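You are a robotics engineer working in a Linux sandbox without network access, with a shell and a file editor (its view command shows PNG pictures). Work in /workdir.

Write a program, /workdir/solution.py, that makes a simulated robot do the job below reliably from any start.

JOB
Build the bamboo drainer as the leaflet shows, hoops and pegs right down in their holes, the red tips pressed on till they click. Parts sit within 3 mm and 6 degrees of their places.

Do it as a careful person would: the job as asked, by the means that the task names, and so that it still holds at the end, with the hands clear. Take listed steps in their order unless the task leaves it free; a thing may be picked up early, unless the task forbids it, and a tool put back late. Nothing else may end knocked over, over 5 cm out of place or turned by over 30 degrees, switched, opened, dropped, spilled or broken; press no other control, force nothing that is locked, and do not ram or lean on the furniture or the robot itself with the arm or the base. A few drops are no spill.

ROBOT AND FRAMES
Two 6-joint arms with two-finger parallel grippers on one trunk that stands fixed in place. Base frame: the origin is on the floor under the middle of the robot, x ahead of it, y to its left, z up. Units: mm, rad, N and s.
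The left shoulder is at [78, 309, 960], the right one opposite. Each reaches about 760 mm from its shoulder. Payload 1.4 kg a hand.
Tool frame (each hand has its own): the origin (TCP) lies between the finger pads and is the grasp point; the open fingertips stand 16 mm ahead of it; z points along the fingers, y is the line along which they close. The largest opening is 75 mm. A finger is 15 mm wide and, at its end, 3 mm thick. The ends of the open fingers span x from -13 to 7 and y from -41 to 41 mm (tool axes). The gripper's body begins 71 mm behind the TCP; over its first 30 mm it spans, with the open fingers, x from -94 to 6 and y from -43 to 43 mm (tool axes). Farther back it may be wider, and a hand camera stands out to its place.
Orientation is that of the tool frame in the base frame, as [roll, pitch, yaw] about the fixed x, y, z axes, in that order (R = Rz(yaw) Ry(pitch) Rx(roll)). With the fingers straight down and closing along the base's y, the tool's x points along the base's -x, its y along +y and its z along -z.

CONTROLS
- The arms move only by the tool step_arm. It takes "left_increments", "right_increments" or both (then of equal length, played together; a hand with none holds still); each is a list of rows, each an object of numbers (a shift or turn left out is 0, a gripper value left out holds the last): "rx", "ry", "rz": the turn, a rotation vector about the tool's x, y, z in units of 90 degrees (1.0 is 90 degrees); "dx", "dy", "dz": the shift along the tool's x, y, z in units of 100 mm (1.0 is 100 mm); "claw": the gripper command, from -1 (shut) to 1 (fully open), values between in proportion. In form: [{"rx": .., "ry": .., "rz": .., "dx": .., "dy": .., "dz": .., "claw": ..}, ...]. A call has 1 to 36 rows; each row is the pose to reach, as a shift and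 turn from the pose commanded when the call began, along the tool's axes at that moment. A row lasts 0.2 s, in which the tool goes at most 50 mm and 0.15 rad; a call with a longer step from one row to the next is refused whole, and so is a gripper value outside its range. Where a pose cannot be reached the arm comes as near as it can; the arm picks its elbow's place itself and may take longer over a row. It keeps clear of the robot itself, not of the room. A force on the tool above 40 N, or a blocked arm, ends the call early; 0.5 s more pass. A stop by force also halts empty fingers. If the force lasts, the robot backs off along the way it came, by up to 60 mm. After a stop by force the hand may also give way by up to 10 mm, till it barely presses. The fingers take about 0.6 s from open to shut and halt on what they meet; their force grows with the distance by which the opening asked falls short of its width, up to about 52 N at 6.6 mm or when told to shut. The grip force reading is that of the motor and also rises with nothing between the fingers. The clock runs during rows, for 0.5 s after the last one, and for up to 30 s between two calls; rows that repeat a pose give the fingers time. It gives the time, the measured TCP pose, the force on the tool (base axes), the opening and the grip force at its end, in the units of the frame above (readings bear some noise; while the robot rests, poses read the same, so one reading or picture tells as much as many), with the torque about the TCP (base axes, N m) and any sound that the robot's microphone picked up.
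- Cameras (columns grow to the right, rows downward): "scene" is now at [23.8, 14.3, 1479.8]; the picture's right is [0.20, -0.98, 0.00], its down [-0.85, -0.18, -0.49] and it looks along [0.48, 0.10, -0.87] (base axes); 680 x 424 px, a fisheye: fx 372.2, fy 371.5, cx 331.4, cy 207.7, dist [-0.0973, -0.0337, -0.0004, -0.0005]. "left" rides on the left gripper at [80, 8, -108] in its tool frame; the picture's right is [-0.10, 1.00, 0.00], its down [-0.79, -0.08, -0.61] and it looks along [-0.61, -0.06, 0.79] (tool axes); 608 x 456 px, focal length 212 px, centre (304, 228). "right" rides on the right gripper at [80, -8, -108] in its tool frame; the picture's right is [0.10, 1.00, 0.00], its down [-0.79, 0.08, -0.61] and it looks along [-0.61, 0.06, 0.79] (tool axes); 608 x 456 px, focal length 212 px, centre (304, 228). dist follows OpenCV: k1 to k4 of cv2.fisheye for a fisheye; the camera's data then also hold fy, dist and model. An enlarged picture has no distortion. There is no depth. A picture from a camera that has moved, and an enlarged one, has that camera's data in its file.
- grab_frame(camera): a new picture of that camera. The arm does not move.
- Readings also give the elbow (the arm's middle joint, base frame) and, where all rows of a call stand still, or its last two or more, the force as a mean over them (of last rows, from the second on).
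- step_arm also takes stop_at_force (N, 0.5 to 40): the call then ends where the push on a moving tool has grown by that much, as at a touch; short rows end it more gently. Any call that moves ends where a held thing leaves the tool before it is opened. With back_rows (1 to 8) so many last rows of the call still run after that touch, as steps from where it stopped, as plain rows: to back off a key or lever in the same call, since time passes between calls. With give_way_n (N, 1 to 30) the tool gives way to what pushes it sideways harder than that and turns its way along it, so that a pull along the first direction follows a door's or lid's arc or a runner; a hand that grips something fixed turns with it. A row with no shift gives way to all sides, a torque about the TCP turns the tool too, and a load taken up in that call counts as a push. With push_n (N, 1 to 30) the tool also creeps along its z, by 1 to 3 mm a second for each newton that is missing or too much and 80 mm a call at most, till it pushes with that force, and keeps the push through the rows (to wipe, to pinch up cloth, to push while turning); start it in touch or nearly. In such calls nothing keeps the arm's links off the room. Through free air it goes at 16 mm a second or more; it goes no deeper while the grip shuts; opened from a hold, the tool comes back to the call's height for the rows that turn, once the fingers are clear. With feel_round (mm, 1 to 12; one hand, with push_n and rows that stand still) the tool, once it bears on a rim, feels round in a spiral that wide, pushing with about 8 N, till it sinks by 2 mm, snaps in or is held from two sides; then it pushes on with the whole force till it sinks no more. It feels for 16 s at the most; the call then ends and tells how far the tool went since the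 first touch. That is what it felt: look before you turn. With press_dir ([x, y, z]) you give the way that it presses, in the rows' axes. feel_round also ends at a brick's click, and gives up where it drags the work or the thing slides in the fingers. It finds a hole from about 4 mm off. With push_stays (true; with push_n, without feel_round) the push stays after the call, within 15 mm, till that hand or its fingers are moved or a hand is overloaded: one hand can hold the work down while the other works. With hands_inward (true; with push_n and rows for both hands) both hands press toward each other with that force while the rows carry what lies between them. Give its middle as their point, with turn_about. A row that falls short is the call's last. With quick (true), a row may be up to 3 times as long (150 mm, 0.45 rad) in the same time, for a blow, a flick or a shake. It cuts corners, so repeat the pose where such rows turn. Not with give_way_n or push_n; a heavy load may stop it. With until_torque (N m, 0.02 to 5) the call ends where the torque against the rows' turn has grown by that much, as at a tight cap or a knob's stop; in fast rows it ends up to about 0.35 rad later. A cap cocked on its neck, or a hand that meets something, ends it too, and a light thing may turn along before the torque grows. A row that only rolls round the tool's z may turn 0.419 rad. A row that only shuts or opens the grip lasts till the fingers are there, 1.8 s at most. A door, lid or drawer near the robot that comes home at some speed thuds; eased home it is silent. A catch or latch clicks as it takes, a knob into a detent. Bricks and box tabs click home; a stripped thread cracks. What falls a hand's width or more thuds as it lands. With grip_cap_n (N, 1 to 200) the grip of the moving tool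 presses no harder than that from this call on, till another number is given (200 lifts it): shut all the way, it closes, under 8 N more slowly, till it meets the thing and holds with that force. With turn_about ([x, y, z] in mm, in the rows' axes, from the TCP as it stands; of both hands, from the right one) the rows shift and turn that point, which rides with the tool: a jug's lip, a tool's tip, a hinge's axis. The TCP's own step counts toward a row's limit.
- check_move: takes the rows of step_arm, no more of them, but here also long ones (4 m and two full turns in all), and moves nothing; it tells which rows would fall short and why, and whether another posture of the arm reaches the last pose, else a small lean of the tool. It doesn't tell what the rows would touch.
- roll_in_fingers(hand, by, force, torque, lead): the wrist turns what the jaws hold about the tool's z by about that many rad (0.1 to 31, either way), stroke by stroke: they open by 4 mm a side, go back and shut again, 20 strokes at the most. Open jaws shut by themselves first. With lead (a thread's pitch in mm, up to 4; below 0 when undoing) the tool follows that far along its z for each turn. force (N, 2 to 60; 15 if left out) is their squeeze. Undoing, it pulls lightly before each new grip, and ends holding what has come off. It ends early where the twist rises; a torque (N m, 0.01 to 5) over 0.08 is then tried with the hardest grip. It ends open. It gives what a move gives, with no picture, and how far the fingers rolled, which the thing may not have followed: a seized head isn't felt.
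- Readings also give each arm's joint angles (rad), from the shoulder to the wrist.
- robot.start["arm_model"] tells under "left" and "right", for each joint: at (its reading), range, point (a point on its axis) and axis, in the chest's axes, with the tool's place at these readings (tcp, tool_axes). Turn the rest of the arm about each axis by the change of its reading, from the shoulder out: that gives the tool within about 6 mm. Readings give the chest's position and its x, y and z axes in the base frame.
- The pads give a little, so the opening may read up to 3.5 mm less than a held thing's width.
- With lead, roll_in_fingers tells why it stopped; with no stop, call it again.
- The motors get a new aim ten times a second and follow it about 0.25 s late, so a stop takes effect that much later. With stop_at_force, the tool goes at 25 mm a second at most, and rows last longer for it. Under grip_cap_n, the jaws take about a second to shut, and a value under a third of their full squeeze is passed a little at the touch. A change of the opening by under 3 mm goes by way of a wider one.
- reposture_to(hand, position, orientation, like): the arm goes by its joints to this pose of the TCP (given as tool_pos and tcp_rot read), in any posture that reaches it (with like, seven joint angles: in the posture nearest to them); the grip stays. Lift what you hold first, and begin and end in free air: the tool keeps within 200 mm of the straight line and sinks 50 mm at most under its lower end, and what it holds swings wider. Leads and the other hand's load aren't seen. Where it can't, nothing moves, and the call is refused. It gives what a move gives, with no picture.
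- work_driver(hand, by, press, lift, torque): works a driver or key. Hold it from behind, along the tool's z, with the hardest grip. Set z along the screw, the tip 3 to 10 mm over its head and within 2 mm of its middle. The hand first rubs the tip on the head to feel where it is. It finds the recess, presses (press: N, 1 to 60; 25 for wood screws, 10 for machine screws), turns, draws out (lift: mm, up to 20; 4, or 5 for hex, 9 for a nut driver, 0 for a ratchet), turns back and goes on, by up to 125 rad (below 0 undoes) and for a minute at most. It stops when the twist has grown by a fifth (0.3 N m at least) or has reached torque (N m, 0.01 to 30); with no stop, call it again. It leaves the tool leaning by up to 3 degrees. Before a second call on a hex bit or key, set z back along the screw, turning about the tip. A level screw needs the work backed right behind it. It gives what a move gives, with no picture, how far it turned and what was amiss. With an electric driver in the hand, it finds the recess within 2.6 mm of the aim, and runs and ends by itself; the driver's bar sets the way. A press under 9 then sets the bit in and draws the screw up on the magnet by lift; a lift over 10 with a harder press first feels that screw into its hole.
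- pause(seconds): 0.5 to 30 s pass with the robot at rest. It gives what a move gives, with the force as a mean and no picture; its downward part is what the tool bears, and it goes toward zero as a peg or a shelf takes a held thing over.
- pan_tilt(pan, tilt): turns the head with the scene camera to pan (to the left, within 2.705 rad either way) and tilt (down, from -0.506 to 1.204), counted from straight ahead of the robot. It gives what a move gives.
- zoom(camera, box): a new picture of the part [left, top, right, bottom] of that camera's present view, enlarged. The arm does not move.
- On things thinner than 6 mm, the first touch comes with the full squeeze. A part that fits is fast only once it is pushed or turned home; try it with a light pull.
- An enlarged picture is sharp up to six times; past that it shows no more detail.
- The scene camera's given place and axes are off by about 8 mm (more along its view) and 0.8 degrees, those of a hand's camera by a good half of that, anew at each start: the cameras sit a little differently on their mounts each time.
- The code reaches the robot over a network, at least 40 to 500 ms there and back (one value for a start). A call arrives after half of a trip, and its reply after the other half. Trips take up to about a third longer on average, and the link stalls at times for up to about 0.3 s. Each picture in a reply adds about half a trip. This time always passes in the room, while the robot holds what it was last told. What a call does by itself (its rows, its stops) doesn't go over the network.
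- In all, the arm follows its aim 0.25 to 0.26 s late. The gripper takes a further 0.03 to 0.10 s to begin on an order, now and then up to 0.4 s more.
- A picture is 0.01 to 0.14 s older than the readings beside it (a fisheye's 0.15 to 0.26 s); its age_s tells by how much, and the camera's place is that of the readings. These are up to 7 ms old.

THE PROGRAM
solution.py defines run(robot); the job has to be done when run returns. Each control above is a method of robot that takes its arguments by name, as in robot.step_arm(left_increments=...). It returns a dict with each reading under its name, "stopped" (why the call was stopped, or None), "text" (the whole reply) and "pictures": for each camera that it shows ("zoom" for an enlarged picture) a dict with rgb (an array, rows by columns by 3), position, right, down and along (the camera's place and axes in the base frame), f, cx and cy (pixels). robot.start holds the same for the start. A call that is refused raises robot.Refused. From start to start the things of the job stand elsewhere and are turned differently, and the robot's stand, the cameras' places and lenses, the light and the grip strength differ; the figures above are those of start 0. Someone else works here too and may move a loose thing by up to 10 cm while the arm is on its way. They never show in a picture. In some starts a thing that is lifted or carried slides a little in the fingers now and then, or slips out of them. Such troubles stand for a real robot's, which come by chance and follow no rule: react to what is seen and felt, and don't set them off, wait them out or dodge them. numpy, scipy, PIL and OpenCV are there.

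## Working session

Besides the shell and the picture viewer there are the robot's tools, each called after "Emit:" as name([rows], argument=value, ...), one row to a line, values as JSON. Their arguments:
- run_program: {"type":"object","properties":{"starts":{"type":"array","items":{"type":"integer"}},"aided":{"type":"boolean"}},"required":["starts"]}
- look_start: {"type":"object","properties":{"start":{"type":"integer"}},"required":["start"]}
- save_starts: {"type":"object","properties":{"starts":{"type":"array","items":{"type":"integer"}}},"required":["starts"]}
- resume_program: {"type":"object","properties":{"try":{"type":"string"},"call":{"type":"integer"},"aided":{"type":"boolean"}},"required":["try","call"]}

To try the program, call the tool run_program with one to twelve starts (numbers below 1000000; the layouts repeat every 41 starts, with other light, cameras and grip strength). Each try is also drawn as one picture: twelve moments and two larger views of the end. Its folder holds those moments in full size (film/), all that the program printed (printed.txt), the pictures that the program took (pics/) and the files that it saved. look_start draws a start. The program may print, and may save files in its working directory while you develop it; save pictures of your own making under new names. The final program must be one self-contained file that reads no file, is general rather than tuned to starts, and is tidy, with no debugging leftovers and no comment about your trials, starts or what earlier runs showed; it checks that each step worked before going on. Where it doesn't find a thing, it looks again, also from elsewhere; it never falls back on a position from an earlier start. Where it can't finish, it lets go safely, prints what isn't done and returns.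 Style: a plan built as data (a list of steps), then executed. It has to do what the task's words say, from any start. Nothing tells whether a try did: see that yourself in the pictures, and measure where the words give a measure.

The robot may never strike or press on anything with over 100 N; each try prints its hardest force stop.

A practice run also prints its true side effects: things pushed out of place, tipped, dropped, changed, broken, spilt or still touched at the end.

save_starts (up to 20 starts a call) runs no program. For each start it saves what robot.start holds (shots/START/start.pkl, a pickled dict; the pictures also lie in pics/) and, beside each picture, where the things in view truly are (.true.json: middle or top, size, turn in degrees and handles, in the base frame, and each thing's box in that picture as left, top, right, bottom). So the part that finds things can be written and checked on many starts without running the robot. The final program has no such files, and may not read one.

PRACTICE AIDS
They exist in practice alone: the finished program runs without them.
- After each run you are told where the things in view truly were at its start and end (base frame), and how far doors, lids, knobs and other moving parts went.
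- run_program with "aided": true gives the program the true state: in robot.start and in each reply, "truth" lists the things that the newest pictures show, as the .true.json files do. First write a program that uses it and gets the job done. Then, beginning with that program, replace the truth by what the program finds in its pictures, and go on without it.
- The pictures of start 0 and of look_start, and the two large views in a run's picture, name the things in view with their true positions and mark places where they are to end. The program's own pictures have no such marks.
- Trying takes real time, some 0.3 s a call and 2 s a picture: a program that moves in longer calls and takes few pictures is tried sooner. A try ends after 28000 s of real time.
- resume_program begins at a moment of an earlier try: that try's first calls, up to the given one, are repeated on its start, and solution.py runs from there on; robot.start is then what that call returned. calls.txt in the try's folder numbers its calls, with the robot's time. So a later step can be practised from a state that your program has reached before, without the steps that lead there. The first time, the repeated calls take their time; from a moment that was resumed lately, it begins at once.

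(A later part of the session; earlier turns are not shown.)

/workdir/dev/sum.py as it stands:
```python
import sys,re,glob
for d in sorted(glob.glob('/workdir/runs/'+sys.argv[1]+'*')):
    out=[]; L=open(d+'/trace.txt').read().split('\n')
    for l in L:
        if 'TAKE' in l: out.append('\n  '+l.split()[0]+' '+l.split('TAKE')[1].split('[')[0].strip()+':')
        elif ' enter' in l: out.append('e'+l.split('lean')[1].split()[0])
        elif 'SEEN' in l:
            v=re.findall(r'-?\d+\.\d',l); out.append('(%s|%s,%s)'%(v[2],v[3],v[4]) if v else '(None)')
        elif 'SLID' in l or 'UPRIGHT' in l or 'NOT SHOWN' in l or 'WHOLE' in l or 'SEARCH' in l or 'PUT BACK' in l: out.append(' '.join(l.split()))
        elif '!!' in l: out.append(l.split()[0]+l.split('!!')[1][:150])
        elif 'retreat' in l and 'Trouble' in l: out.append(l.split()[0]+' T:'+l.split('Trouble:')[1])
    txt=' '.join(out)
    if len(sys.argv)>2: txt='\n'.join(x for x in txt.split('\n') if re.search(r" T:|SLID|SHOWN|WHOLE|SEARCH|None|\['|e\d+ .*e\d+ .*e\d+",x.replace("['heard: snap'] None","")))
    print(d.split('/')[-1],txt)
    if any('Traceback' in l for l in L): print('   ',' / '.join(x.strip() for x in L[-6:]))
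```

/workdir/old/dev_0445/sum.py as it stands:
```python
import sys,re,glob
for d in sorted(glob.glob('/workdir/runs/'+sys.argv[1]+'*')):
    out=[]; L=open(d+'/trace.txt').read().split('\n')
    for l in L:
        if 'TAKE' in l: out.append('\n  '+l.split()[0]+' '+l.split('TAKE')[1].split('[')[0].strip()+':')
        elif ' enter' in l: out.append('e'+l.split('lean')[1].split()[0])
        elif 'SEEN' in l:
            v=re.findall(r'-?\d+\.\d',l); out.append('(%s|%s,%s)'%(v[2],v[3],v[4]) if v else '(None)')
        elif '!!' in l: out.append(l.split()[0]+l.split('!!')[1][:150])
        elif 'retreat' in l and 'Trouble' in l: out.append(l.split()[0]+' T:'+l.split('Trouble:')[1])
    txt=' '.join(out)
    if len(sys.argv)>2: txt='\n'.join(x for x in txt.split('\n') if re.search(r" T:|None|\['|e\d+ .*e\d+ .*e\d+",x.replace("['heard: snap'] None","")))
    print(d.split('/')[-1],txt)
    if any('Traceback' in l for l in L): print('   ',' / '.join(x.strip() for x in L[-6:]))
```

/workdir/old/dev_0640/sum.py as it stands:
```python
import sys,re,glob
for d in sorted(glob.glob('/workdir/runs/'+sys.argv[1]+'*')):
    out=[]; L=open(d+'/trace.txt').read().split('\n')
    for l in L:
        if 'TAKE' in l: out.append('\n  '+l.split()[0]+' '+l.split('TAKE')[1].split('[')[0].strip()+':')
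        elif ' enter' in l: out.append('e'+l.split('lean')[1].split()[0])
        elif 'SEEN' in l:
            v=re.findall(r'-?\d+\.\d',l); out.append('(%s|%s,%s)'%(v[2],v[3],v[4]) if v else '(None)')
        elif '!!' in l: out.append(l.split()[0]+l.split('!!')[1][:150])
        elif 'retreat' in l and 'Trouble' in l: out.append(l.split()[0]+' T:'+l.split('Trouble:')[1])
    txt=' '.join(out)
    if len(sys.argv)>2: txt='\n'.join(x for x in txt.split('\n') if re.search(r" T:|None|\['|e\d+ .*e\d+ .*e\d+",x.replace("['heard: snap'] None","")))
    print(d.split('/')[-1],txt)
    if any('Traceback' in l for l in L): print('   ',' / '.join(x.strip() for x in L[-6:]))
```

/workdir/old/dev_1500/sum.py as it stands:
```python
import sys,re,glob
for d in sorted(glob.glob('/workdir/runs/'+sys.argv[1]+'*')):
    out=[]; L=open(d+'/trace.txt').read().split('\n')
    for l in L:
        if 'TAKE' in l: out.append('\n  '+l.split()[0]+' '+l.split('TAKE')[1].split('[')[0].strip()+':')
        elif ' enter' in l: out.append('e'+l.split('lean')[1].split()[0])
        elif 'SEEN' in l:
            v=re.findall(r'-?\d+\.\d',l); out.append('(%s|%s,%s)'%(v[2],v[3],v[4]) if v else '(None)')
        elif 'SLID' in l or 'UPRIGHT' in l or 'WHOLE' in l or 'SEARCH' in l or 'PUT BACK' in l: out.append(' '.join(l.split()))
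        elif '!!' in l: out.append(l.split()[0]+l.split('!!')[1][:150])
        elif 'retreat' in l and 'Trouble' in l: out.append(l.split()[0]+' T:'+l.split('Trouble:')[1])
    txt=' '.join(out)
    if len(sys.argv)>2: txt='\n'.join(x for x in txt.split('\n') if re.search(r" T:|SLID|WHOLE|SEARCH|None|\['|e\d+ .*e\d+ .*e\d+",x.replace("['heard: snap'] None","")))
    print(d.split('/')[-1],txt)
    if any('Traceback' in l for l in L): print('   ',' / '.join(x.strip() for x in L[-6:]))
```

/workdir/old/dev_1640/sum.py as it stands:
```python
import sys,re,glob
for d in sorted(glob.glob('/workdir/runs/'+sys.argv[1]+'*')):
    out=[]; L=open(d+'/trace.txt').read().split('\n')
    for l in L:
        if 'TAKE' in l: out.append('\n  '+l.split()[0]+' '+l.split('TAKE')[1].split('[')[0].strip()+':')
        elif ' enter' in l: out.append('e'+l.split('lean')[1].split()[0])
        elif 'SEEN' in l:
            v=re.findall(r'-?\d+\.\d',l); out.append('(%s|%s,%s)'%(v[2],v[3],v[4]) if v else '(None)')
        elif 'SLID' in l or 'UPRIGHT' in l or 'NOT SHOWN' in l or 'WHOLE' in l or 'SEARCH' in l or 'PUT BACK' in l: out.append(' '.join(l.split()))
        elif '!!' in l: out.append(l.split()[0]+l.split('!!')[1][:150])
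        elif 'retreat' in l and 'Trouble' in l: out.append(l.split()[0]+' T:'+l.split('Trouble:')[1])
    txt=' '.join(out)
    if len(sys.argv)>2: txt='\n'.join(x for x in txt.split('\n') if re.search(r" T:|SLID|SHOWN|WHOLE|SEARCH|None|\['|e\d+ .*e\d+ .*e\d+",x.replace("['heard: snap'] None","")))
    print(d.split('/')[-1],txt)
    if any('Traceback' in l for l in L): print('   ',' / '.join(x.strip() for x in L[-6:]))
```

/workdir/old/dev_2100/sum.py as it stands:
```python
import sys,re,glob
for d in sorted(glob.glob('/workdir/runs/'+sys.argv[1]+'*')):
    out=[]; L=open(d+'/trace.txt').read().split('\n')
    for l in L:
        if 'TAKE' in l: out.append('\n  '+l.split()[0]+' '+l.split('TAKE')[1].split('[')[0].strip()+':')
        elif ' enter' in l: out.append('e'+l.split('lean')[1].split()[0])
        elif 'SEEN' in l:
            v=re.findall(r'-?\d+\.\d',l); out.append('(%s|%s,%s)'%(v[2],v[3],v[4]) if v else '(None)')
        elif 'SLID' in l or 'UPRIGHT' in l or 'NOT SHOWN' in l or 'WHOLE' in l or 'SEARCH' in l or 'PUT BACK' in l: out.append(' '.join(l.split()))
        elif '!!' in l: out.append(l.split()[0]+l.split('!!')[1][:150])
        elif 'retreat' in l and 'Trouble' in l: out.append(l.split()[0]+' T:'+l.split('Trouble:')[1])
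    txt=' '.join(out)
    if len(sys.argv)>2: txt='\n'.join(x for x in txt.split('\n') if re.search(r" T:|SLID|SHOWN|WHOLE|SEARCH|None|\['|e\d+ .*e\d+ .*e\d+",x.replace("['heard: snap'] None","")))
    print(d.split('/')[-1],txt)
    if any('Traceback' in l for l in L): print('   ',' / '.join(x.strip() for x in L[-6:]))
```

```bash
cd /workdir; cat dev/planner.py; cat dev/arm.py
```

```text
# ---------------------------------------------------------------- choosing grasps

BACK_OFF = 30.0      # how far the open hand stands back along its fingers before and after a grasp
FINGER_ROOM = 9.0    # between each open finger and the part
HEADROOM = 18.0      # between what travels and the highest thing on the table
LEAST_MARGIN, LEAST_ROOM, USUAL_ROOM_COST = 0.05, 2.5, 0.9
USUAL_CARE, LESS_CARE, LEAST_CARE = 1.0, 0.5, 0.2
HAND_VIEW = np.array([304.0, 228.0]) / 212.0


def stands(T):
    return T[2, 2] > 0.95


def turnings(kind):
    return upright([0, 0, 0], 2 * np.pi * np.arange(kind.turns) / kind.turns)


def grips(kind, is_awkward):
    """The tool poses, in the part's frame, at which it can be held, by turning and manner; and each manner's cost.
    Where it is awkward, a part may also be held from below, nearer the fingertips and, a hoop, by a leg."""
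    if len(kind.feet) > 1:
        holds = [(0, kind.grips[0], 90, roll) for roll in range(-55, 56, 5)]
        holds += [(y, kind.height - 28, 0, 0) for _, y, _ in kind.feet if is_awkward]
    else:
        holds = [(0, z, heading, 0) for z in kind.grips for heading in range(0, 360 // kind.turns, 10)]
    aheads = [kind.in_fingers] + [9.0, 11.5, 14.0, 16.5] * is_awkward
    y, z, *angles, ahead = np.array([(*hold, lean, ahead) for hold in holds for ahead in aheads
                                     for lean in range(-10, 191 if is_awkward else 66, 5)], float).T
    heading, roll, lean = np.radians(angles)
    poses = aimed(np.c_[0 * y, y, z], heading, lean, roll) @ frame(None, -np.outer(ahead, UP))
    return turnings(kind)[:, None] @ poses, 0.05 * np.abs(z - kind.grips[0]) + 0.2 * (ahead - kind.in_fingers)


def backed(T, distance=BACK_OFF):
    return T @ frame(None, -np.multiply.outer(distance, UP))


def opening_for(kind):
    return min(FULL_OPENING, kind.width + 2 * FINGER_ROOM)


def column(model, T, pivot, rise, step=12.0):
    """Tool poses from T straight up; where the arm needs it they lean back about the pivot."""
    heights = np.linspace(0, rise, 2 + int(rise / step))
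    across = unit(np.cross(T[:3, 3] - model.root, UP))
    tilts = nudged(frame(None, pivot), np.outer(np.radians(np.arange(0, 31)), np.r_[0, 0, 0, across]))
    poses = shifted(tilts @ frame(None, -pivot) @ T, heights[:, None, None] * UP)
    good = model.margin(model.inverse(poses)) > LEAST_MARGIN
    least = np.maximum.accumulate(np.where(good.any(1), good.argmax(1), good.shape[1] - 1))
    return poses[np.arange(len(heights)), least]


class Site:
    """Where a part is taken or put: rates tool poses by reach, room and what the hand's camera sees.
    care is the share of the usual reserves that is kept; poses like the failed ones are shunned."""

    def __init__(self, model, kind, T, depth, obstacles, ground, failed, care):
        self.model, self.kind, self.T, self.depth, self.obstacles = model, kind, T, depth, obstacles
        self.ground, self.failed, self.care, self.own_balls = ground, failed, care, Body(kind.solids, T).balls()
        self.fingers = fingers(kind.width), fingers(kind.width, opening_for(kind)), fingers(opening_for(kind))
        self.ceiling = highest(obstacles + [Body(kind.solids, T)]) + HEADROOM
        self.balls = np.vstack([body.balls() for body in obstacles])
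        self.balls = self.balls[np.linalg.norm(self.balls[:, :2] - T[:2, 3], axis=1) < 300]
        self.mouths = carry(T, kind.feet) + depth * UP

    def loaded_way(self, tool):
        """Tool poses from the part's seat up to where it clears everything."""
        rise = max(self.ceiling - lowest(self.kind.solids, self.T), self.depth + 30.0) + 6.0
        return column(self.model, tool, self.T[:3, 3], rise)

    def empty_way(self, tool):
        """Tool poses from the grasp, back along the fingers and up to where the hand clears everything."""
        start = backed(tool)
        rise = max(self.ceiling - lowest(self.model.shell + fingers(FULL_OPENING), start), 20.0)
        return np.concatenate([backed(tool, np.array([0.0, 0.33, 0.67]) * BACK_OFF),
                               column(self.model, start, start[:3, 3], rise)])

    def rough_cost(self, tools):
        """A first rating of many poses; room_cost adds to it."""
        clear = shifted(tools, (self.depth + 12.0) * UP)
        margin = self.model.margin(self.model.inverse(np.stack([tools, clear, backed(tools)]))).min(0)
        good = (margin > self.care * LEAST_MARGIN) & (lowest(self.fingers[1], tools, self.ground) > -0.5)
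        cost = np.where(good, 0.1 / np.maximum(margin, LEAST_CARE * LEAST_MARGIN), np.inf)
        for T in self.failed:
            cost += 1.5 * np.exp(-(((tools - T)[..., :3, :] / [0.4, 0.4, 0.4, 60.0]) ** 2).sum((-2, -1)))
        cost += (np.arccos(np.clip(-tools[..., 2, 2], -1, 1)) / 0.8) ** 2
        for rise, weight in ((0.0, 12.0), (25.0, 4.0)):
            seen = carry(inv(shifted(clear, rise * UP) @ self.model.mount), self.mouths)
            aside = (np.abs(seen[..., :2]) / np.maximum(seen[..., 2:], 1.0) / HAND_VIEW).max(-1)
            cost += weight * np.clip(aside - 0.75, 0, 0.5).mean(-1)
        return cost

    def room_cost(self, tool, is_place):
        kind, shell, (shut, closing, wide) = self.kind, self.model.shell, self.fingers
        room = min(*clearance(shell + closing, tool[None], self.balls), *clearance(shell, tool[None], self.own_balls),
                   lowest(shell, tool, self.ground) - 5.0)
        if room < self.care * LEAST_ROOM or clearance(closing, tool[None], self.own_balls)[0] < -1.5:
            return np.inf
        loaded, empty = self.loaded_way(tool), self.empty_way(tool)
        if self.model.margin(self.model.inverse(np.concatenate([loaded, empty]))).min() < self.care * LEAST_MARGIN:
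            return np.inf
        carried = loaded @ inv(tool) @ self.T
        room = min(room, *clearance(shell + shut, loaded, self.balls), *clearance(shell + wide, empty, self.balls),
                   *clearance(kind.solids, carried[carried[:, 2, 3] > self.T[2, 3] + self.depth + 20.0], self.balls))
        if room < self.care * LEAST_ROOM:
            return np.inf
        over = shifted(tool, (self.depth + 8.0) * UP) if is_place else backed(tool)
        eye = carry(over, self.model.mount[:3, 3])
        watched = np.vstack([self.mouths + rise * UP + [x, y, 0] for rise in (1, 12) for x, y in
                             ((0, 0), (5, 0), (-5, 0), (0, 5), (0, -5))])
        others = [body for body in self.obstacles if np.linalg.norm(body.T[:2, 3] - self.T[:2, 3]) > 10.0]
        unseen = hidden(others + [Body(shut if is_place else wide, over)], eye, watched).mean()
        return 12.0 / room + (6.0 if is_place else 1.5) * unseen - USUAL_ROOM_COST


def cheapest_grasp(picks, place):
    """The best grasp at one of the sites picks that also suits the site place: its site's index and pose; or None."""
    sites = [place] + picks
    G, extra = grips(place.kind, place.care < USUAL_CARE or not all(stands(site.T) for site in sites))
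    tools = np.array([site.T @ G for site in sites])
    cost = np.array([site.rough_cost(poses) for site, poses in zip(sites, tools)])
    examined = np.zeros(cost.shape, bool)
    while True:
        total = cost[0].min(0) + cost[1:].min((0, 1)) + extra
        manner = total.argmin()
        if not np.isfinite(total[manner]):
            return None
        site, turn = np.unravel_index(cost[1:, :, manner].argmin(), cost[1:].shape[:2])
        ends = [(0, cost[0, :, manner].argmin(), manner), (site + 1, turn, manner)]
        waiting = [end for end in ends if not examined[end]]
        if not waiting:
            return site, tools[ends[1]]
        cost[waiting[0]] += sites[waiting[0][0]].room_cost(tools[waiting[0]], waiting[0][0] == 0)
        examined[waiting[0]] = True


def cheapest_placing(place, grip):
    """The best tool pose at the site for a part that is already held so; None if there is none."""
    tools = place.T @ turnings(place.kind) @ grip
    cost = [rough + place.room_cost(tool, True) if np.isfinite(rough) else rough
            for tool, rough in zip(tools, place.rough_cost(tools))]
    return tools[np.argmin(cost)] if np.isfinite(min(cost)) else None


# ---------------------------------------------------------------- one arm

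# Per joint: about how far (rad) it lags its aim through friction, and how stiff it is (N mm / rad).
FRICTION = np.radians([0.13, 0.7, 0.3, 0.27, 0.27, 0.22])
STIFFNESS = np.array([80e3, 80e3, 80e3, 10e3, 10e3, 10e3])
SLACK = 2.5 * FRICTION    # no joint that is held back is driven harder than by so much more lag
EASY_REACH, FAR_FRICTION = 380.0, np.radians([0, 0.0014, 0, 0, 0, 0])    # beyond that reach, so much more per mm
HAND_WEIGHT = np.array([-35.0, 0.0, -110.0])    # where it acts, in the tool frame
MOST_SAG = np.radians(2.5)
# The usual errors of the told kinematics: joint zeros, joint gains, the root's pose and the camera's.
ERROR_SIZES = np.r_[[0.035] * 6, [0.01] * 6, 8.0, 8.0, 8.0, 0.006, 0.006, 0.02, [3.0] * 3, [0.01] * 3]
FIX_NOISE = np.array([0.8, 0.8, 0.8, 0.003, 0.003, 0.003])
HAND_PICTURE = (608, 456)


def read_pose(reply, side):
    return frame(Rotation.from_euler('xyz', reply[side + '_tcp_rot']).as_matrix(), reply[side + '_tool_pos'])


class Model:
    """Where an arm's camera and fingers truly are at the joint angles that it reads."""

    def __init__(self, start, side):
        self.told = Chain(start['arm_model'][side], np.array(start['chest position']))
        self.root = self.told.root
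        self.told_mount = inv(read_pose(start, side)) @ told_pose(start['pictures'][side])
        self.mount = self.told_mount
        self.shell = PALM + [camera_housing(self.mount)]
        self.fixes = []
        self.assume(np.zeros(len(ERROR_SIZES)))

    def assume(self, errors):
        self.errors = errors
        self.zeros, self.gains, root, mount = np.split(errors * ERROR_SIZES, 4)
        self.footing = nudged(frame(None, self.root), root) @ frame(None, -self.root)
        self.wrist_mount = nudged(self.mount, mount)

    def camera(self, q):
        return self.footing @ self.told.forward(q * (1 + self.gains) + self.zeros) @ self.wrist_mount

    def forward(self, q):
        return self.camera(q) @ inv(self.mount)

    def inverse(self, T):
        true = self.told.inverse(inv(self.footing) @ T @ self.mount @ inv(self.wrist_mount))
        return (true - self.zeros) / (1 + self.gains)

    def margin(self, q):
        return np.minimum(self.told.margin(q), self.told.margin(q * (1 + self.gains) + self.zeros) + 0.03)

    def jacobian(self, q, point):
        """How the tool's point moves and turns with each joint."""
        T = self.forward(q + np.vstack([np.zeros(6), 1e-4 * np.eye(6)])) @ frame(None, point)
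        return np.array([gap(T[0], moved) for moved in T[1:]]).T / 1e-4

    def learn(self, q, camera):
        """Takes in that the camera was seen to be at this pose at these angles."""
        self.fixes.append((q, camera))
        angles = np.array([fix[0] for fix in self.fixes])

        def misfit(errors):
            self.assume(errors)
            misses = [gap(T, fix[1]) / FIX_NOISE for T, fix in zip(self.camera(angles), self.fixes)]
            return np.r_[np.ravel(misses), errors]

        self.assume(least_squares(misfit, self.errors, loss='soft_l1', f_scale=2.0).x)


class Arm:
    """Moves one arm by its joints' aims, making up for their friction and softness."""

    def __init__(self, robot, side):
        self.robot, self.side, self.model = robot, side, Model(robot.start, side)
        self.sounds = []
        self.read(robot.start)
        self.aim, self.heading, self.sags = self.q, np.zeros(6), [np.zeros(6)]
        self.rest = np.array([0.8 if side == 'left' else -0.8, -0.25, -0.15, -0.2, 0.0, 0.0])

    def read(self, reply):
        self.reply, self.opening = reply, reply[self.side + '_opening']
        self.q = self.model.told.inverse(read_pose(reply, self.side))
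        self.sounds += [str(reply['heard'])] if reply.get('heard') else []

    @property
    def tool(self):
        return self.model.forward(self.q)

    def drag(self, q):
        """How far the joints lag their aims through friction, at these angles and moving as they last did."""
        reach = np.linalg.norm((carry(self.model.told.forward(q), HAND_WEIGHT) - self.model.root)[:2])
        return self.heading * (FRICTION + FAR_FRICTION * max(reach - EASY_REACH, 0.0))

    @property
    def strain(self):
        """How far the joints lag their aims, apart from friction.  In free air that is their sag."""
        return self.aim - self.q - self.drag(self.q)

    @property
    def sag(self):
        return np.median(self.sags[-3:], 0)

    def drive(self, aims, opening=None, **options):
        """Sends the motors to these aims, one a row."""
        told = self.model.told
        aims = np.clip(aims, told.low + 0.003, told.high - 0.003)
        for first in range(0, len(aims), 36):
            some, rows = aims[first:first + 36], []
            for D in inv(told.forward(self.aim)) @ told.forward(some):
                step = np.r_[D[:3, 3] / 100, rotvec(D[:3, :3]) / (np.pi / 2)]
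                rows.append(dict(zip(('dx', 'dy', 'dz', 'rx', 'ry', 'rz'), step.tolist())))
                if opening is not None:
                    rows[-1]['claw'] = float(2 * opening / FULL_OPENING - 1)
            try:
                self.read(self.robot.step_arm(**{self.side + '_increments': rows}, **options))
            except self.robot.Refused as refusal:
                raise Trouble(f'a move of the {self.side} arm was refused: {refusal}') from refusal
            self.aim = some[-1]
            if self.reply['stopped']:
                self.aim, self.heading = self.q, np.zeros(6)
                raise Trouble(self.reply['stopped'].split(';')[0])

    def paced(self, way, pace):
        """Joint angles along the way, easing in and out, at most pace (mm) apart at the tool."""
        way = np.vstack([a + np.outer(np.arange(6) / 6, b - a) for a, b in zip(way, way[1:])] + [way[-1]])
        T = self.model.told.forward(way)
        steps = np.array([gap(a, b) for a, b in zip(T, T[1:])])
        done = np.r_[0, np.cumsum(np.maximum(np.linalg.norm(steps[:, :3], axis=1),
                                             np.linalg.norm(steps[:, 3:], axis=1) * 350) + 1e-9)]
        t = np.linspace(0, 1, 2 + int(1.5 * done[-1] / pace))[1:]
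        return np.array([np.interp(t * t * (3 - 2 * t) * done[-1], done, angles) for angles in way.T]).T

    def follow(self, way, pace=30.0, opening=None, boost=0.0):
        """Goes through these joint angles."""
        strain = np.clip(self.strain, np.minimum(self.sag, 0) - SLACK, np.maximum(self.sag, 0) + SLACK)
        last, aims = self.q, []
        for q in self.paced(np.vstack([self.q, way]), pace):
            self.heading = np.clip(self.heading + (q - last) / 3e-4, -1, 1)
            aims.append(q + strain + self.drag(q) * (1 + boost))
            last = q
        self.drive(self.paced(np.array([self.aim, aims[0]]), 40.0)[:-1].tolist() + aims + aims[-1:], opening)

    def reach(self, poses):
        q = self.model.inverse(poses)
        if self.model.margin(q).min() < 0:
            raise Trouble(f'the {self.side} arm does not reach that far')
        return q

    def note_sag(self):
        """In free air, more strain than the arm's weight can cause means that the robot has changed its aim."""
        if np.abs(self.strain).max() > MOST_SAG:
            self.aim, self.sags = self.aim - self.strain, []
        self.sags.append(self.strain)

    def go(self, poses, pace=20.0):
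        """Takes the tool through these poses, to one in free air."""
        if len(poses):
            self.follow(self.reach(poses), pace)
            self.note_sag()

    def settle(self, goal, point, tolerance, tries=5):
        """Creeps till the tool's point is where goal has it, by the wrist and elbow where they can do it."""
        asked, before = np.zeros(6), self.q
        for _ in range(tries):
            miss = gap(self.tool @ frame(None, point), goal @ frame(None, point)) / tolerance
            if np.abs(miss).max() < 1:
                return True
            J = self.model.jacobian(self.q, point) / tolerance[:, None]
            for joints in ([3, 4, 5], [2, 3, 4, 5], [1, 2, 3, 4, 5], [0, 2, 3, 4, 5], [0, 1, 2, 3, 4, 5]):
                part, change = J[:, joints], np.zeros(6)
                change[joints] = np.linalg.solve(part.T @ part + 400 * np.eye(len(joints)), part.T @ miss)
                if np.abs(miss - J @ change).max() < 0.7:
                    break
            change[np.abs(J * change).max(0) < 0.15] = 0
            stuck = (asked * change > 0) & ((self.q - before) * asked < 0.35 * asked ** 2)
            asked, before = change, self.q
            self.follow(self.q + 0.8 * change, 8.0, boost=0.25 * stuck)
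        return False

    def spiral(self, goal, point, radius, dip):
        """Goes down to the goal while the tool's point circles out to that radius and back, feeling for a way in.
        Then it aims lower by dip, the way in which the joints yield, so that the point does not skid."""
        t, J = np.linspace(0, 1, 73)[1:, None], self.model.jacobian(self.q, point)
        turn, yielding = 12 * np.pi * t, J[2] / STIFFNESS
        circles = radius * np.minimum(t / 0.85, (1 - t) / 0.15) * np.c_[np.cos(turn), np.sin(turn), 0 * t]
        end = self.reach(goal) - dip * yielding / (J[2] @ yielding)
        way = self.q + np.minimum(7 * t, 0.7 + 0.3 * t) * (end - self.q)
        way[:, 2:5] += circles @ np.linalg.pinv(J[:3, 2:5], 0.1).T
        self.follow(way, 3.0)

    def bear(self, q, lag, point, force):
        """Aims at these angles and so far beyond that the tool's point presses down with that force."""
        aim = q + lag - force * self.model.jacobian(q, point)[2] / STIFFNESS
        self.drive(self.paced(np.array([self.aim, aim]), 12.0))

    def travel(self, goal, ceiling, load=(), opening=None):
        """Goes to these joint angles, keeping the hand and its load above the ceiling on the way."""
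        way = self.q + np.outer(np.linspace(0, 1, 13)[1:], goal - self.q)
        solids = self.model.shell + fingers(FULL_OPENING) + list(load)
        for _ in range(25):
            way[:-1, 1] -= 0.02 * (lowest(solids, self.model.forward(way[:-1])) < ceiling)
        self.follow(way, 36.0, opening)
        self.note_sag()

    def rise(self, ceiling, load=()):
        """Goes straight up till the hand and its load are above the ceiling."""
        rise = ceiling - lowest(self.model.shell + fingers(self.opening) + list(load), self.tool)
        if rise > 0:
            way = column(self.model, self.tool, self.tool[:3, 3], rise + 5.0)
            self.go(way[:max(1, np.argmin(np.r_[self.model.margin(self.model.inverse(way)) >= 0, False]))], 12.0)

    def park(self, ceiling, load=()):
        self.rise(ceiling, load)
        self.travel(self.rest, ceiling, load)

    def set_opening(self, opening, **options):
        self.drive([self.aim] * 4, opening, **options)

    def view(self, points, margin):
        """An enlarged picture of the points from the hand's camera."""
        seen = around(carry(inv(self.model.camera(self.q)), points), margin)
        pixels = seen[:, :2] / np.maximum(seen[:, 2:], 20.0) / HAND_VIEW * HAND_PICTURE / 2 + np.divide(HAND_PICTURE, 2)
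        return View(enlarged(self.robot, self.side, pixels, HAND_PICTURE, HAND_PICTURE), self.model.camera(self.q))

    def in_the_way(self):
        """The fingers, as they hide or shade things before the hand's camera."""
        return [Body(fingers(self.opening - np.clip(self.opening - 8.0, -0.8, 4.0), self.opening + 1.0), self.tool)]
```

```bash
cd /workdir; cat dev/hand.py dev/calib.py
```

```text
# ---------------------------------------------------------------- the hand's shape (tool frame)

FULL_OPENING, FINGER_END = 75.0, 16.0
# Along a finger: z, its back edge and its thickness.
FINGER_SECTIONS = ((FINGER_END, -6.5, 3.0), (-10.0, -30.0, 6.5), (-54.0, -81.0, 25.0), (-71.0, -100.0, 25.0))
FINGER_FRONT = 6.5
PALM = [box((-97, 6), (-43, 43), (-101, -71), None), Rod([-44, 0, -101], [-44, 0, -150], 31.0),
        box((-97, -60), (-20, 20), (-150, -101), None), Rod([-79, 0, -166], [-9, 0, -166], 34.0),
        Rod([-44, 0, -150], [-44, 0, -260], 42.0), box((-15, 80), (-14, 14), (-128, -114), None)]


def fingers(narrow, wide=None):
    """The room that the fingers take up between two openings."""
    wide = narrow if wide is None else wide
    return [Block([(x, side * y, z) for z, back, thickness in sections for x in (back, FINGER_FRONT)
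                   for y in (narrow / 2, wide / 2 + thickness)])
            for side in (-1, 1) for sections in (FINGER_SECTIONS[:2], FINGER_SECTIONS[1:])]


def camera_housing(mount):
    return Block(carry(mount, box((-13, 13), (-13, 13), (-26, 0)).corners))


# ---------------------------------------------------------------- getting to know an arm

FIXES = 8
FINGER_OUTLINE = np.array([(6.5, 45.3, -10.0), (6.5, 40.7, 15.5), (6.5, 39.8, 16.6), (6.5, 37.6, 15.2),
                           (-3.7, 37.5, 15.2), (-16.5, 37.5, 1.5), (-24.0, 37.5, -10.0)])    # of an open finger
FINGERTIPS = FINGER_OUTLINE[2] * [[1, 1, 1], [1, -1, 1]]


def lookouts(model, base, ceiling, count):
    """Joint angles, far apart, at which the hand keeps well above the table and sees the base's holes."""
    toward = np.arctan2(*(base[:3, 3] - model.root)[1::-1])
    q = CHANCE.uniform([toward - 0.7, -0.2, -0.9, -1.5, -0.7, -1.0], [toward + 0.9, 1.0, 0.6, -0.15, 0.7, 1.0],
                       (20000, 6))
    q[:, 0] = toward + (q[:, 0] - toward) * np.sign(model.root[1])
    tools, holes = model.forward(q), carry(base, HOLES)
    seen = carry(inv(tools @ model.mount), holes)
    height = carry(tools, model.mount[:3, 3])[:, 2] - base[2, 3]
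    good = ((np.abs(seen[..., :2]) < 0.8 * HAND_VIEW * seen[..., 2:]).all((1, 2))
            & (np.linalg.norm(seen, axis=2).max(1) < np.minimum(520, 2.1 * height))
            & (tools[:, 0, 3] > model.root[0] + 190) & (tools[:, 0, 3] < base[0, 3] + 60))
    hand = model.shell[:-2] + fingers(FULL_OPENING)
    q = np.array([angles for angles, T in zip(q[good][:400], tools[good])
                  if lowest(hand + model.shell[-1:], T) > ceiling
                  and hidden([Body(hand, T)], carry(T, model.mount[:3, 3]), holes).sum() <= 1]).reshape(-1, 6)
    chosen = list(q[np.argsort(np.linalg.norm(q - q.mean(0), axis=1))[:1]])
    while 0 < len(chosen) < count:
        chosen.append(q[np.linalg.norm(q[:, None] - chosen, axis=2).min(1).argmax()])
    return chosen


def mount_from_fingers(views, mount):
    """The camera's pose in the tool frame, from like pictures of the open fingers before different things; or None."""
    lines = [line for outline in (FINGER_OUTLINE, FINGER_OUTLINE * [1, -1, 1]) for line in zip(outline, outline[1:])]
    blend = {'rgb': np.mean([view.rgb for view in views], 0), 'f': views[0].f,
             **dict(zip(('cx', 'cy'), views[0].centre))}
    fit = align(View(blend, mount), Body([Block(PALM[0].corners, lines)], np.eye(4)), [],
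                own_axes(inv(mount), doubt((4.0, 4.0, 8.0), 0.5)), mount[:3, 3], tries=600)
    return inv(fit.T) @ mount if fit.support > 0.85 else None


def calibrate(arm, bench):
    """Looks at the bare base from several postures to learn where the camera and the fingers truly are."""
    arm.model = model = Model(arm.robot.start, arm.side)
    base, ceiling, finger_views, mount = bench.base.T, bench.ceiling() + 40.0, [], None
    for q in lookouts(model, base, ceiling, 2 * FIXES):
        arm.travel(q, ceiling, opening=FULL_OPENING)
        arm.drive([arm.aim])
        view = arm.view(carry(base, HOLES), 25.0 + 45.0 / (1 + len(model.fixes)))
        seen = base_from_holes(view, base[2, 3])
        if seen is not None:
            model.learn(arm.q, base @ inv(seen) @ view.T)
        if mount is None:
            finger_views.append(arm.view(carry(arm.tool, FINGERTIPS), 22.0))
            mount = mount_from_fingers(finger_views, model.told_mount) if len(finger_views) >= 4 else None
        if mount is not None:
            model.mount, model.shell = mount, PALM + [camera_housing(mount)]
            if len(model.fixes) >= FIXES:
                break
    arm.park(ceiling)
    bench.review()
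    if mount is None or len(model.fixes) < FIXES:
        raise Trouble(f'the {arm.side} hand could not make out the base or its own fingers')
    if np.abs(carry(bench.base.T, HOLES) - carry(base, HOLES)).max() > 5.0:
        raise Trouble('the base has been moved')
```

```bash
cd /workdir; cat dev/job.py dev/head.py dev/core.py; cat dev/jump2.py
```

```text
# ---------------------------------------------------------------- the job

TRIES = 8
SETBACKS = (Trouble, ArithmeticError, ValueError)
LOOKOUTS = ((300, 150), (440, 150), (440, 400), (300, 400))    # ahead of the chest and out to the arm's side


def make_plan(base, arms):
    """The leaflet's steps in its order; within one, the place farthest from the arm comes first."""
    def far_first(step):
        root = arms[step.number > 5].model.root
        return step.number, -np.linalg.norm((carry(base, step.spot) - root)[:2])

    return sorted(LEAFLET, key=far_first)


def insist(action, *arguments):
    """Does something, anew as long as it goes wrong; the last trouble is passed on."""
    for _ in range(TRIES - 1):
        try:
            return action(*arguments)
        except SETBACKS as trouble:
            print(f'Once more: {trouble}.')
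    return action(*arguments)


def look_around(bench, arms, thing):
    """Looks from above, with the hands' cameras, for a thing that the scene camera does not show."""
    ceiling = bench.ceiling()
    for arm in arms:
        for ahead, aside in LOOKOUTS:
            if thing.pose is None:
                spot = bench.chest[:2] + (ahead, aside * np.sign(arm.rest[0]))
                outward = unit(spot - arm.model.root[:2])
                arm.travel(arm.reach(aimed([*spot, ceiling + 40.0], np.arctan2(*outward[::-1]), 0.2)), ceiling)
                thing.put(bench.search(thing, [spot + 110.0 * outward], 170.0, arm))
        arm.park(ceiling)


def handler_for(bench, arms, parts, place, care):
    """A handler for the handiest of the parts, by the nearest arm that can bring it to the place; or None."""
    for arm in sorted(arms, key=lambda arm: abs(arm.model.root[1] - parts[0].middle[1])):
        found = cheapest_grasp([bench.site(arm, part, part.place, care) for part in parts],
                               bench.site(arm, parts[0], place, care))
        if found:
            return Handler(arm, bench, parts[found[0]], found[1])
    return None


def choose(bench, arms, kind, goal):
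    """A handler for a part of that kind, and where it is to go: to the goal, or to a stopover on its way there.
    First comes a part that is in its place but not yet home, then one that has tumbled."""
    candidates = goal.holder.parts_at(goal.pose, kind) or [
        part for part in bench.parts if part.kind is kind and part.holder is not bench.base]
    if all((part.holder or part).pose is None for part in candidates):
        look_around(bench, arms, candidates[0].holder or candidates[0])
    parts = [part for part in candidates if (part.holder or part).pose is not None]
    if not parts:
        raise Trouble(f'the {kind.name} is nowhere to be seen')
    for care in USUAL_CARE, LESS_CARE:
        for group in [part for part in parts if not stands(part.T)], [part for part in parts if stands(part.T)]:
            handler = group and handler_for(bench, arms, group, goal, care)
            if handler:
                return handler, goal
    for part in parts:
        for stopover in bench.stopovers(part):
            if any(cheapest_grasp([bench.site(arm, part, stopover)], bench.site(arm, part, goal)) for arm in arms):
                handler = handler_for(bench, arms, [part], stopover, USUAL_CARE)
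                if handler:
                    return handler, stopover
    raise Trouble(f'neither hand can bring the {kind.name} to its place')


def move(bench, handler, place):
    """Takes the part to the place.  However that goes, the hand ends empty and out of the way."""
    try:
        handler.take()
        handler.deliver(place)
    except Trouble as trouble:
        bench.failed.append(handler.arm.tool)
        insist(handler.retreat)
        if not handler.held:
            raise
        print(f'Once more: {trouble}.')
        bench.review()
        handler.deliver(place)
    finally:
        insist(handler.leave_off)


def undone(bench, steps):
    return [step for step in steps
            if not any(part.is_fitted for part in bench.base.parts_at(frame(None, step.spot), step.kind))]


def carry_out(bench, arms, plan):
    """Has a go at the first step that is not done and looks the table over, till it shows all of them done."""
    goes = []
    while undone(bench, plan):
        step = undone(bench, plan)[0]
        if goes.count(step) == TRIES:
            raise Trouble(f'the {step.kind.name} could not be fitted')
        if step not in goes:
            bench.failed = []
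        goes.append(step)
        try:
            move(bench, *choose(bench, arms, step.kind, Place(frame(None, step.spot), bench.base)))
        except SETBACKS as trouble:
            print(f'Once more: {trouble}.')
        insist(bench.review)


def run(robot):
    bench = None
    try:
        arms = [Arm(robot, side) for side in ('left', 'right')]
        for arm in arms:
            insist(arm.park, lowest(fingers(FULL_OPENING), arm.tool) - HEADROOM)
        bench = insist(Bench, robot)
        insist(bench.review)
        for arm in arms:
            insist(calibrate, arm, bench)
        carry_out(bench, arms, make_plan(bench.base.T, arms))
        print('The drainer is built.')
    except (*SETBACKS, robot.Refused) as trouble:
        print(f'Stopped: {trouble}.')
        for step in undone(bench, LEAFLET) if bench else LEAFLET:
            print(f'Not done: step {step.number}, a {step.kind.name}.')
"""Builds the bamboo drainer: hoops, cup, divider, pegs and red tips, in the leaflet's order.

The scene camera finds the base, the packings and the loose parts by fitting their shapes to the edges in its pictures.
Each arm then learns its own errors by looking at the base's holes.  For every step of the plan a grasp is chosen that
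suits both ends of the way; the hand's camera guides the taking and the fitting, and the last millimetres are felt.
A step counts as done once the part is seen down in its place (a tip: heard to click), and stays so only as long as
the scene camera shows it there.  Units: mm, rad and N; poses are 4 x 4 matrices.
"""
from collections import namedtuple
from copy import copy
from dataclasses import dataclass

import cv2
import numpy as np
from scipy.optimize import least_squares
from scipy.spatial import ConvexHull
from scipy.spatial.transform import Rotation

UP = np.array([0.0, 0.0, 1.0])


# ---------------------------------------------------------------- geometry

def unit(v):
    v = np.asarray(v, float)
    return v / np.maximum(np.linalg.norm(v, axis=-1, keepdims=True), 1e-12)


def rot(vector):
    return Rotation.from_rotvec(np.reshape(vector, (-1, 3))).as_matrix().reshape(np.shape(vector) + (3,))


def rotvec(R):
    return Rotation.from_matrix(R).as_rotvec()


def rot_about(axis, angle):
    return rot(np.multiply.outer(angle, np.eye(3)['xyz'.index(axis)]))


def frame(R=None, p=(0.0, 0.0, 0.0)):
    R = np.eye(3) if R is None else np.asarray(R)
    p = np.asarray(p, float)
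    T = np.zeros(np.broadcast_shapes(R.shape[:-2], p.shape[:-1]) + (4, 4))
    T[..., :3, :3], T[..., :3, 3], T[..., 3, 3] = R, p, 1.0
    return T


def upright(p, yaw=0.0):
    return frame(rot_about('z', yaw), p)


def inv(T):
    Rt = np.swapaxes(T[..., :3, :3], -1, -2)
    return frame(Rt, -(Rt @ T[..., :3, 3:])[..., 0])


def carry(T, points):
    """Points given in the frame T, in the frame that T is given in."""
    points = np.asarray(points, float)
    shift = T[..., None, :3, 3] if points.ndim > 1 else T[..., :3, 3]
    return points @ np.swapaxes(T[..., :3, :3], -1, -2) + shift


def shifted(T, d):
    return frame(T[..., :3, :3], T[..., :3, 3] + d)


def nudged(T, x):
    """T shifted by x[:3] and turned about its origin by x[3:], in the outer axes."""
    x = np.asarray(x, float)
    return frame(rot(x[..., 3:]) @ T[..., :3, :3], T[..., :3, 3] + x[..., :3])


def gap(A, B):
    """The nudge that takes A to B."""
    return np.r_[B[:3, 3] - A[:3, 3], rotvec(B[:3, :3] @ A[:3, :3].T)]


def yaw_of(T):
    return np.arctan2(T[1, 0], T[0, 0])


# ---------------------------------------------------------------- kinematics

SHOULDER_OUT, UPPER_ARM, FOREARM, WRIST_LINK = 20.0, 264.0, (245.0, 60.0), 74.0
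WRIST_TO_TCP = np.array([44.0, 0.0, 166.3])
FINGERS_DOWN = np.diag([-1.0, 1.0, -1.0])
LEAST_BEND = 0.15


class Chain:
    """One arm's kinematics.  Angles: swing, shoulder, elbow, wrist pitch, wrist yaw, roll,
    all zero with the upper arm upright and the fingers straight down."""

    def __init__(self, model, chest):
        keep = [0, 1, 3, 4, 5, 6]
        side = np.sign(model['axis'][0][2])
        self.root = np.array([*model['point'][0][:2], 0.0]) + chest
        sign = np.array([side, 1, 1, 1, -side, side])
        zero = np.array([0, 0, 1, 1, 1, 0]) * np.pi / 2
        ends = (np.array(model['range'])[keep] - zero[:, None]) * sign[:, None]
        self.low, self.high = ends.min(1), ends.max(1)
        self.low[2] = LEAST_BEND - np.arctan2(*FOREARM)

    def links(self, q):
        """The frames after each joint, and the tool's."""
        q = np.asarray(q, float)
        offsets = (self.root, (SHOULDER_OUT, 0, 0), (0, 0, UPPER_ARM), (FOREARM[0], 0, FOREARM[1]),
                   (0, 0, -WRIST_LINK), (0, 0, 0))
        signs = (1, 1, 1, 1, 1, -1)
        frames, T = [], np.eye(4)
        for i, axis in enumerate('zyyyxz'):
            T = T @ frame(rot_about(axis, signs[i] * q[..., i]), offsets[i])
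            frames.append(T)
        return frames + [T @ frame(FINGERS_DOWN, FINGERS_DOWN @ WRIST_TO_TCP)]

    def forward(self, q):
        return self.links(q)[-1]

    def inverse(self, T):
        """Joint angles for tool poses; the elbow is NaN where the arm is too short."""
        R = T[..., :3, :3]
        wrist = T[..., :3, 3] - R @ WRIST_TO_TCP - self.root
        swing = np.arctan2(wrist[..., 1], wrist[..., 0])
        M = rot_about('z', -swing) @ R @ FINGERS_DOWN
        pitch = np.arctan2(M[..., 0, 2], M[..., 2, 2])
        yaw = -np.arcsin(np.clip(M[..., 1, 2], -1, 1))
        roll = -np.arctan2(M[..., 1, 0], M[..., 1, 1])
        out = np.hypot(wrist[..., 0], wrist[..., 1]) + WRIST_LINK * np.sin(pitch) - SHOULDER_OUT
        rise = wrist[..., 2] + WRIST_LINK * np.cos(pitch)
        fore = np.hypot(*FOREARM)
        cosine = (out ** 2 + rise ** 2 - UPPER_ARM ** 2 - fore ** 2) / (2 * UPPER_ARM * fore)
        bend = np.where(np.abs(cosine) < 1, np.arccos(np.clip(cosine, -1, 1)), np.nan)
        shoulder = np.arctan2(out, rise) - np.arctan2(fore * np.sin(bend), UPPER_ARM + fore * np.cos(bend))
        elbow = bend - np.arctan2(*FOREARM)
        return np.stack([swing, shoulder, elbow, pitch - shoulder - elbow, yaw, roll], -1)

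    def margin(self, q):
        """How far the angles are from the joints' ends (rad); negative when out of reach."""
        spare = np.minimum(q - self.low, self.high - q).min(-1)
        stretch = 4 * (np.cos(LEAST_BEND / 2) - np.cos((q[..., 2] + np.arctan2(*FOREARM)) / 2))
        return np.nan_to_num(np.minimum(spare, stretch), nan=-1.0)


def aimed(p, heading, lean, roll=0.0):
    """A tool pose whose fingers lean from straight down toward heading, rolled about that line."""
    return frame(rot_about('z', heading) @ rot_about('x', roll) @ rot_about('y', np.pi - lean), p)
import sys; sys.path.insert(0,'dev')
from lib import *; from logs import Log
L=Log('runs/'+sys.argv[1]); start=L.log[0][2]; side='left'
ch=Chain(start['arm_model'][side],np.array(start['chest position']))
mount=inv(read_pose(start,side))@told_pose(start['pictures'][side])
fits=[x for x in L.notes if x[1]=='fit' and x[2] is not None]
B=[x for x in fits if len(x[3])>350 and L.log[L.meta[x[2]][0]][1].get('camera')=='scene'][0][5]; B=upright(B[:3,3],yaw_of(B))
b=next(y for y in start['truth'] if y['name']=='drainer base'); BT=upright(np.array(b['centre'])+[0,0,7],np.radians(b['yaw']))
def ext(T):
    R=T[:3,:3]; w=T[:3,3]-R@WRIST_TO_TCP-ch.root; sw=np.arctan2(w[1],w[0]); M=rot_about('z',-sw)@R@FINGERS_DOWN; p=np.arctan2(M[0,2],M[2,2])
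    o=np.hypot(w[0],w[1])+WRIST_LINK*np.sin(p)-SHOULDER_OUT; r=w[2]+WRIST_LINK*np.cos(p); return np.hypot(o,r),np.degrees(np.arctan2(r,o)),np.degrees(p)
lo,hi=int(sys.argv[2]),int(sys.argv[3]); rows=[]
for n,(i,c,p) in sorted(L.meta.items()):
    if not lo<=i<=hi or L.log[i][1].get('camera')!=side: continue
    r=next(L.log[j][2] for j in range(i,0,-1) if side+'_joint angles' in L.log[j][2])
    q=ch.inverse(read_pose(r,side)); vt=[x[7] for x in fits if x[2]==n]
    if not vt: continue
    view=View(L.pic(n),vt[0]); f=align(view,Body(BASE.solids,B),[],doubt(8,1.0),(-80,0,0),tries=1000)
    if f.support>0.7 and f.count>60:
        t=np.array(ext(BT@inv(f.T)@vt[0]@inv(mount))); m=np.array(ext(BT@inv(B)@vt[0]@inv(mount))); rd=np.array(ext(read_pose(r,side)))
        rows.append((rd[0],i,np.degrees(q[1:4]).round(0),rd.round(1),(t-rd).round(1),(m-rd).round(1)))
for x in sorted(rows,key=lambda x:x[0]): print(x[1],'q',x[2],'read',x[3],'true-read',x[4],'model-read',x[5])
```

```bash
cd /workdir; python3 dev/sum.py 040 x 2>&1 | tail -20; cut -c1-200 runs/040_start31/printed.txt | head -120
```

```text
040_start31   86 tall hoop: 103 WHOLE False 103 T: the hand does not see the base where it was e22 e23 135 WHOLE False 135 T: the hand does not see the base where it was 137 PUT BACK e23 (0.0|-0.4,0.3) (-1.7|-1.4,0.1) 166 UPRIGHT (-1.6|-1.4,0.1) 175 UPRIGHT (-0.9|0.0,0.0) 
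  192 tall hoop: e25 e25 225 ['stopped in row 3 (left hand): the force on the tool passed its limit at 40 N (the readings are from after the stop); the commanded pose is now the  225 T: stopped in row 3 (left hand): the force on the tool passed its limit at 40 N (the readings are from after the stop) e25 (0.3|0.8,-0.2) (-1.0|1.7,0.1) 259 UPRIGHT (-1.5|1.7,0.2) 270 UPRIGHT (-1.2|-2.5,0.7) 281 UPRIGHT (-0.5|-2.6,0.5) 291 UPRIGHT (-0.4|-2.5,0.5) 
  303 tall hoop: e20 (-3.5|-0.1,-0.5) 344 WHOLE True (-4.5|-1.1,-0.8) 344 UPRIGHT 353 WHOLE True (-2.2|0.1,-2.3) 
  358 low hoop: e25 384 WHOLE True (-8.1|0.2,-0.7) 403 WHOLE True (-5.2|2.0,-1.3) 403 UPRIGHT 413 WHOLE True (-5.3|2.3,-1.2) 413 UPRIGHT 425 WHOLE True (-5.3|2.3,-1.2) 425 UPRIGHT 436 WHOLE True (-5.3|2.2,-1.3) 436 UPRIGHT 446 WHOLE True (-5.3|2.3,-1.3) 
  451 low hoop: 470 WHOLE False 470 T: the hand does not see the base where it was e30 (0.4|0.3,0.5) (-0.3|2.4,-1.4) 512 UPRIGHT (-0.3|2.5,-1.0) 526 UPRIGHT (-0.2|2.0,-0.9) 537 UPRIGHT (-0.4|-0.5,-1.4) 
  602 divider: 613 SLID [2.0 1.4 0.6][-0.0 0.0 -0.4] sup 0.79 e50 (7.5|-0.3,-0.1) e50 (4.2|-0.0,-0.1) (-0.1|-0.8,-0.2) 
040_start38   383 divider: e70 e71 421 WHOLE True (None) (-0.5|0.5,0.3) 
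  659 red tip: e51 689 ['heard: snap', 'stopped in row 4 (right hand): the arm was blocked; the commanded pose is now the measured one'] stopped in row 4 (right hand): the  689 T: stopped in row 4 (right hand): the arm was blocked 
Once more: the hand does not see the base where it was.
Once more: the hand does not see the base where it was.
Once more: stopped in row 3 (left hand): the force on the tool passed its limit at 40 N (the readings are from after the stop).
Once more: the hand does not see the base where it was.
The drainer is built.
```

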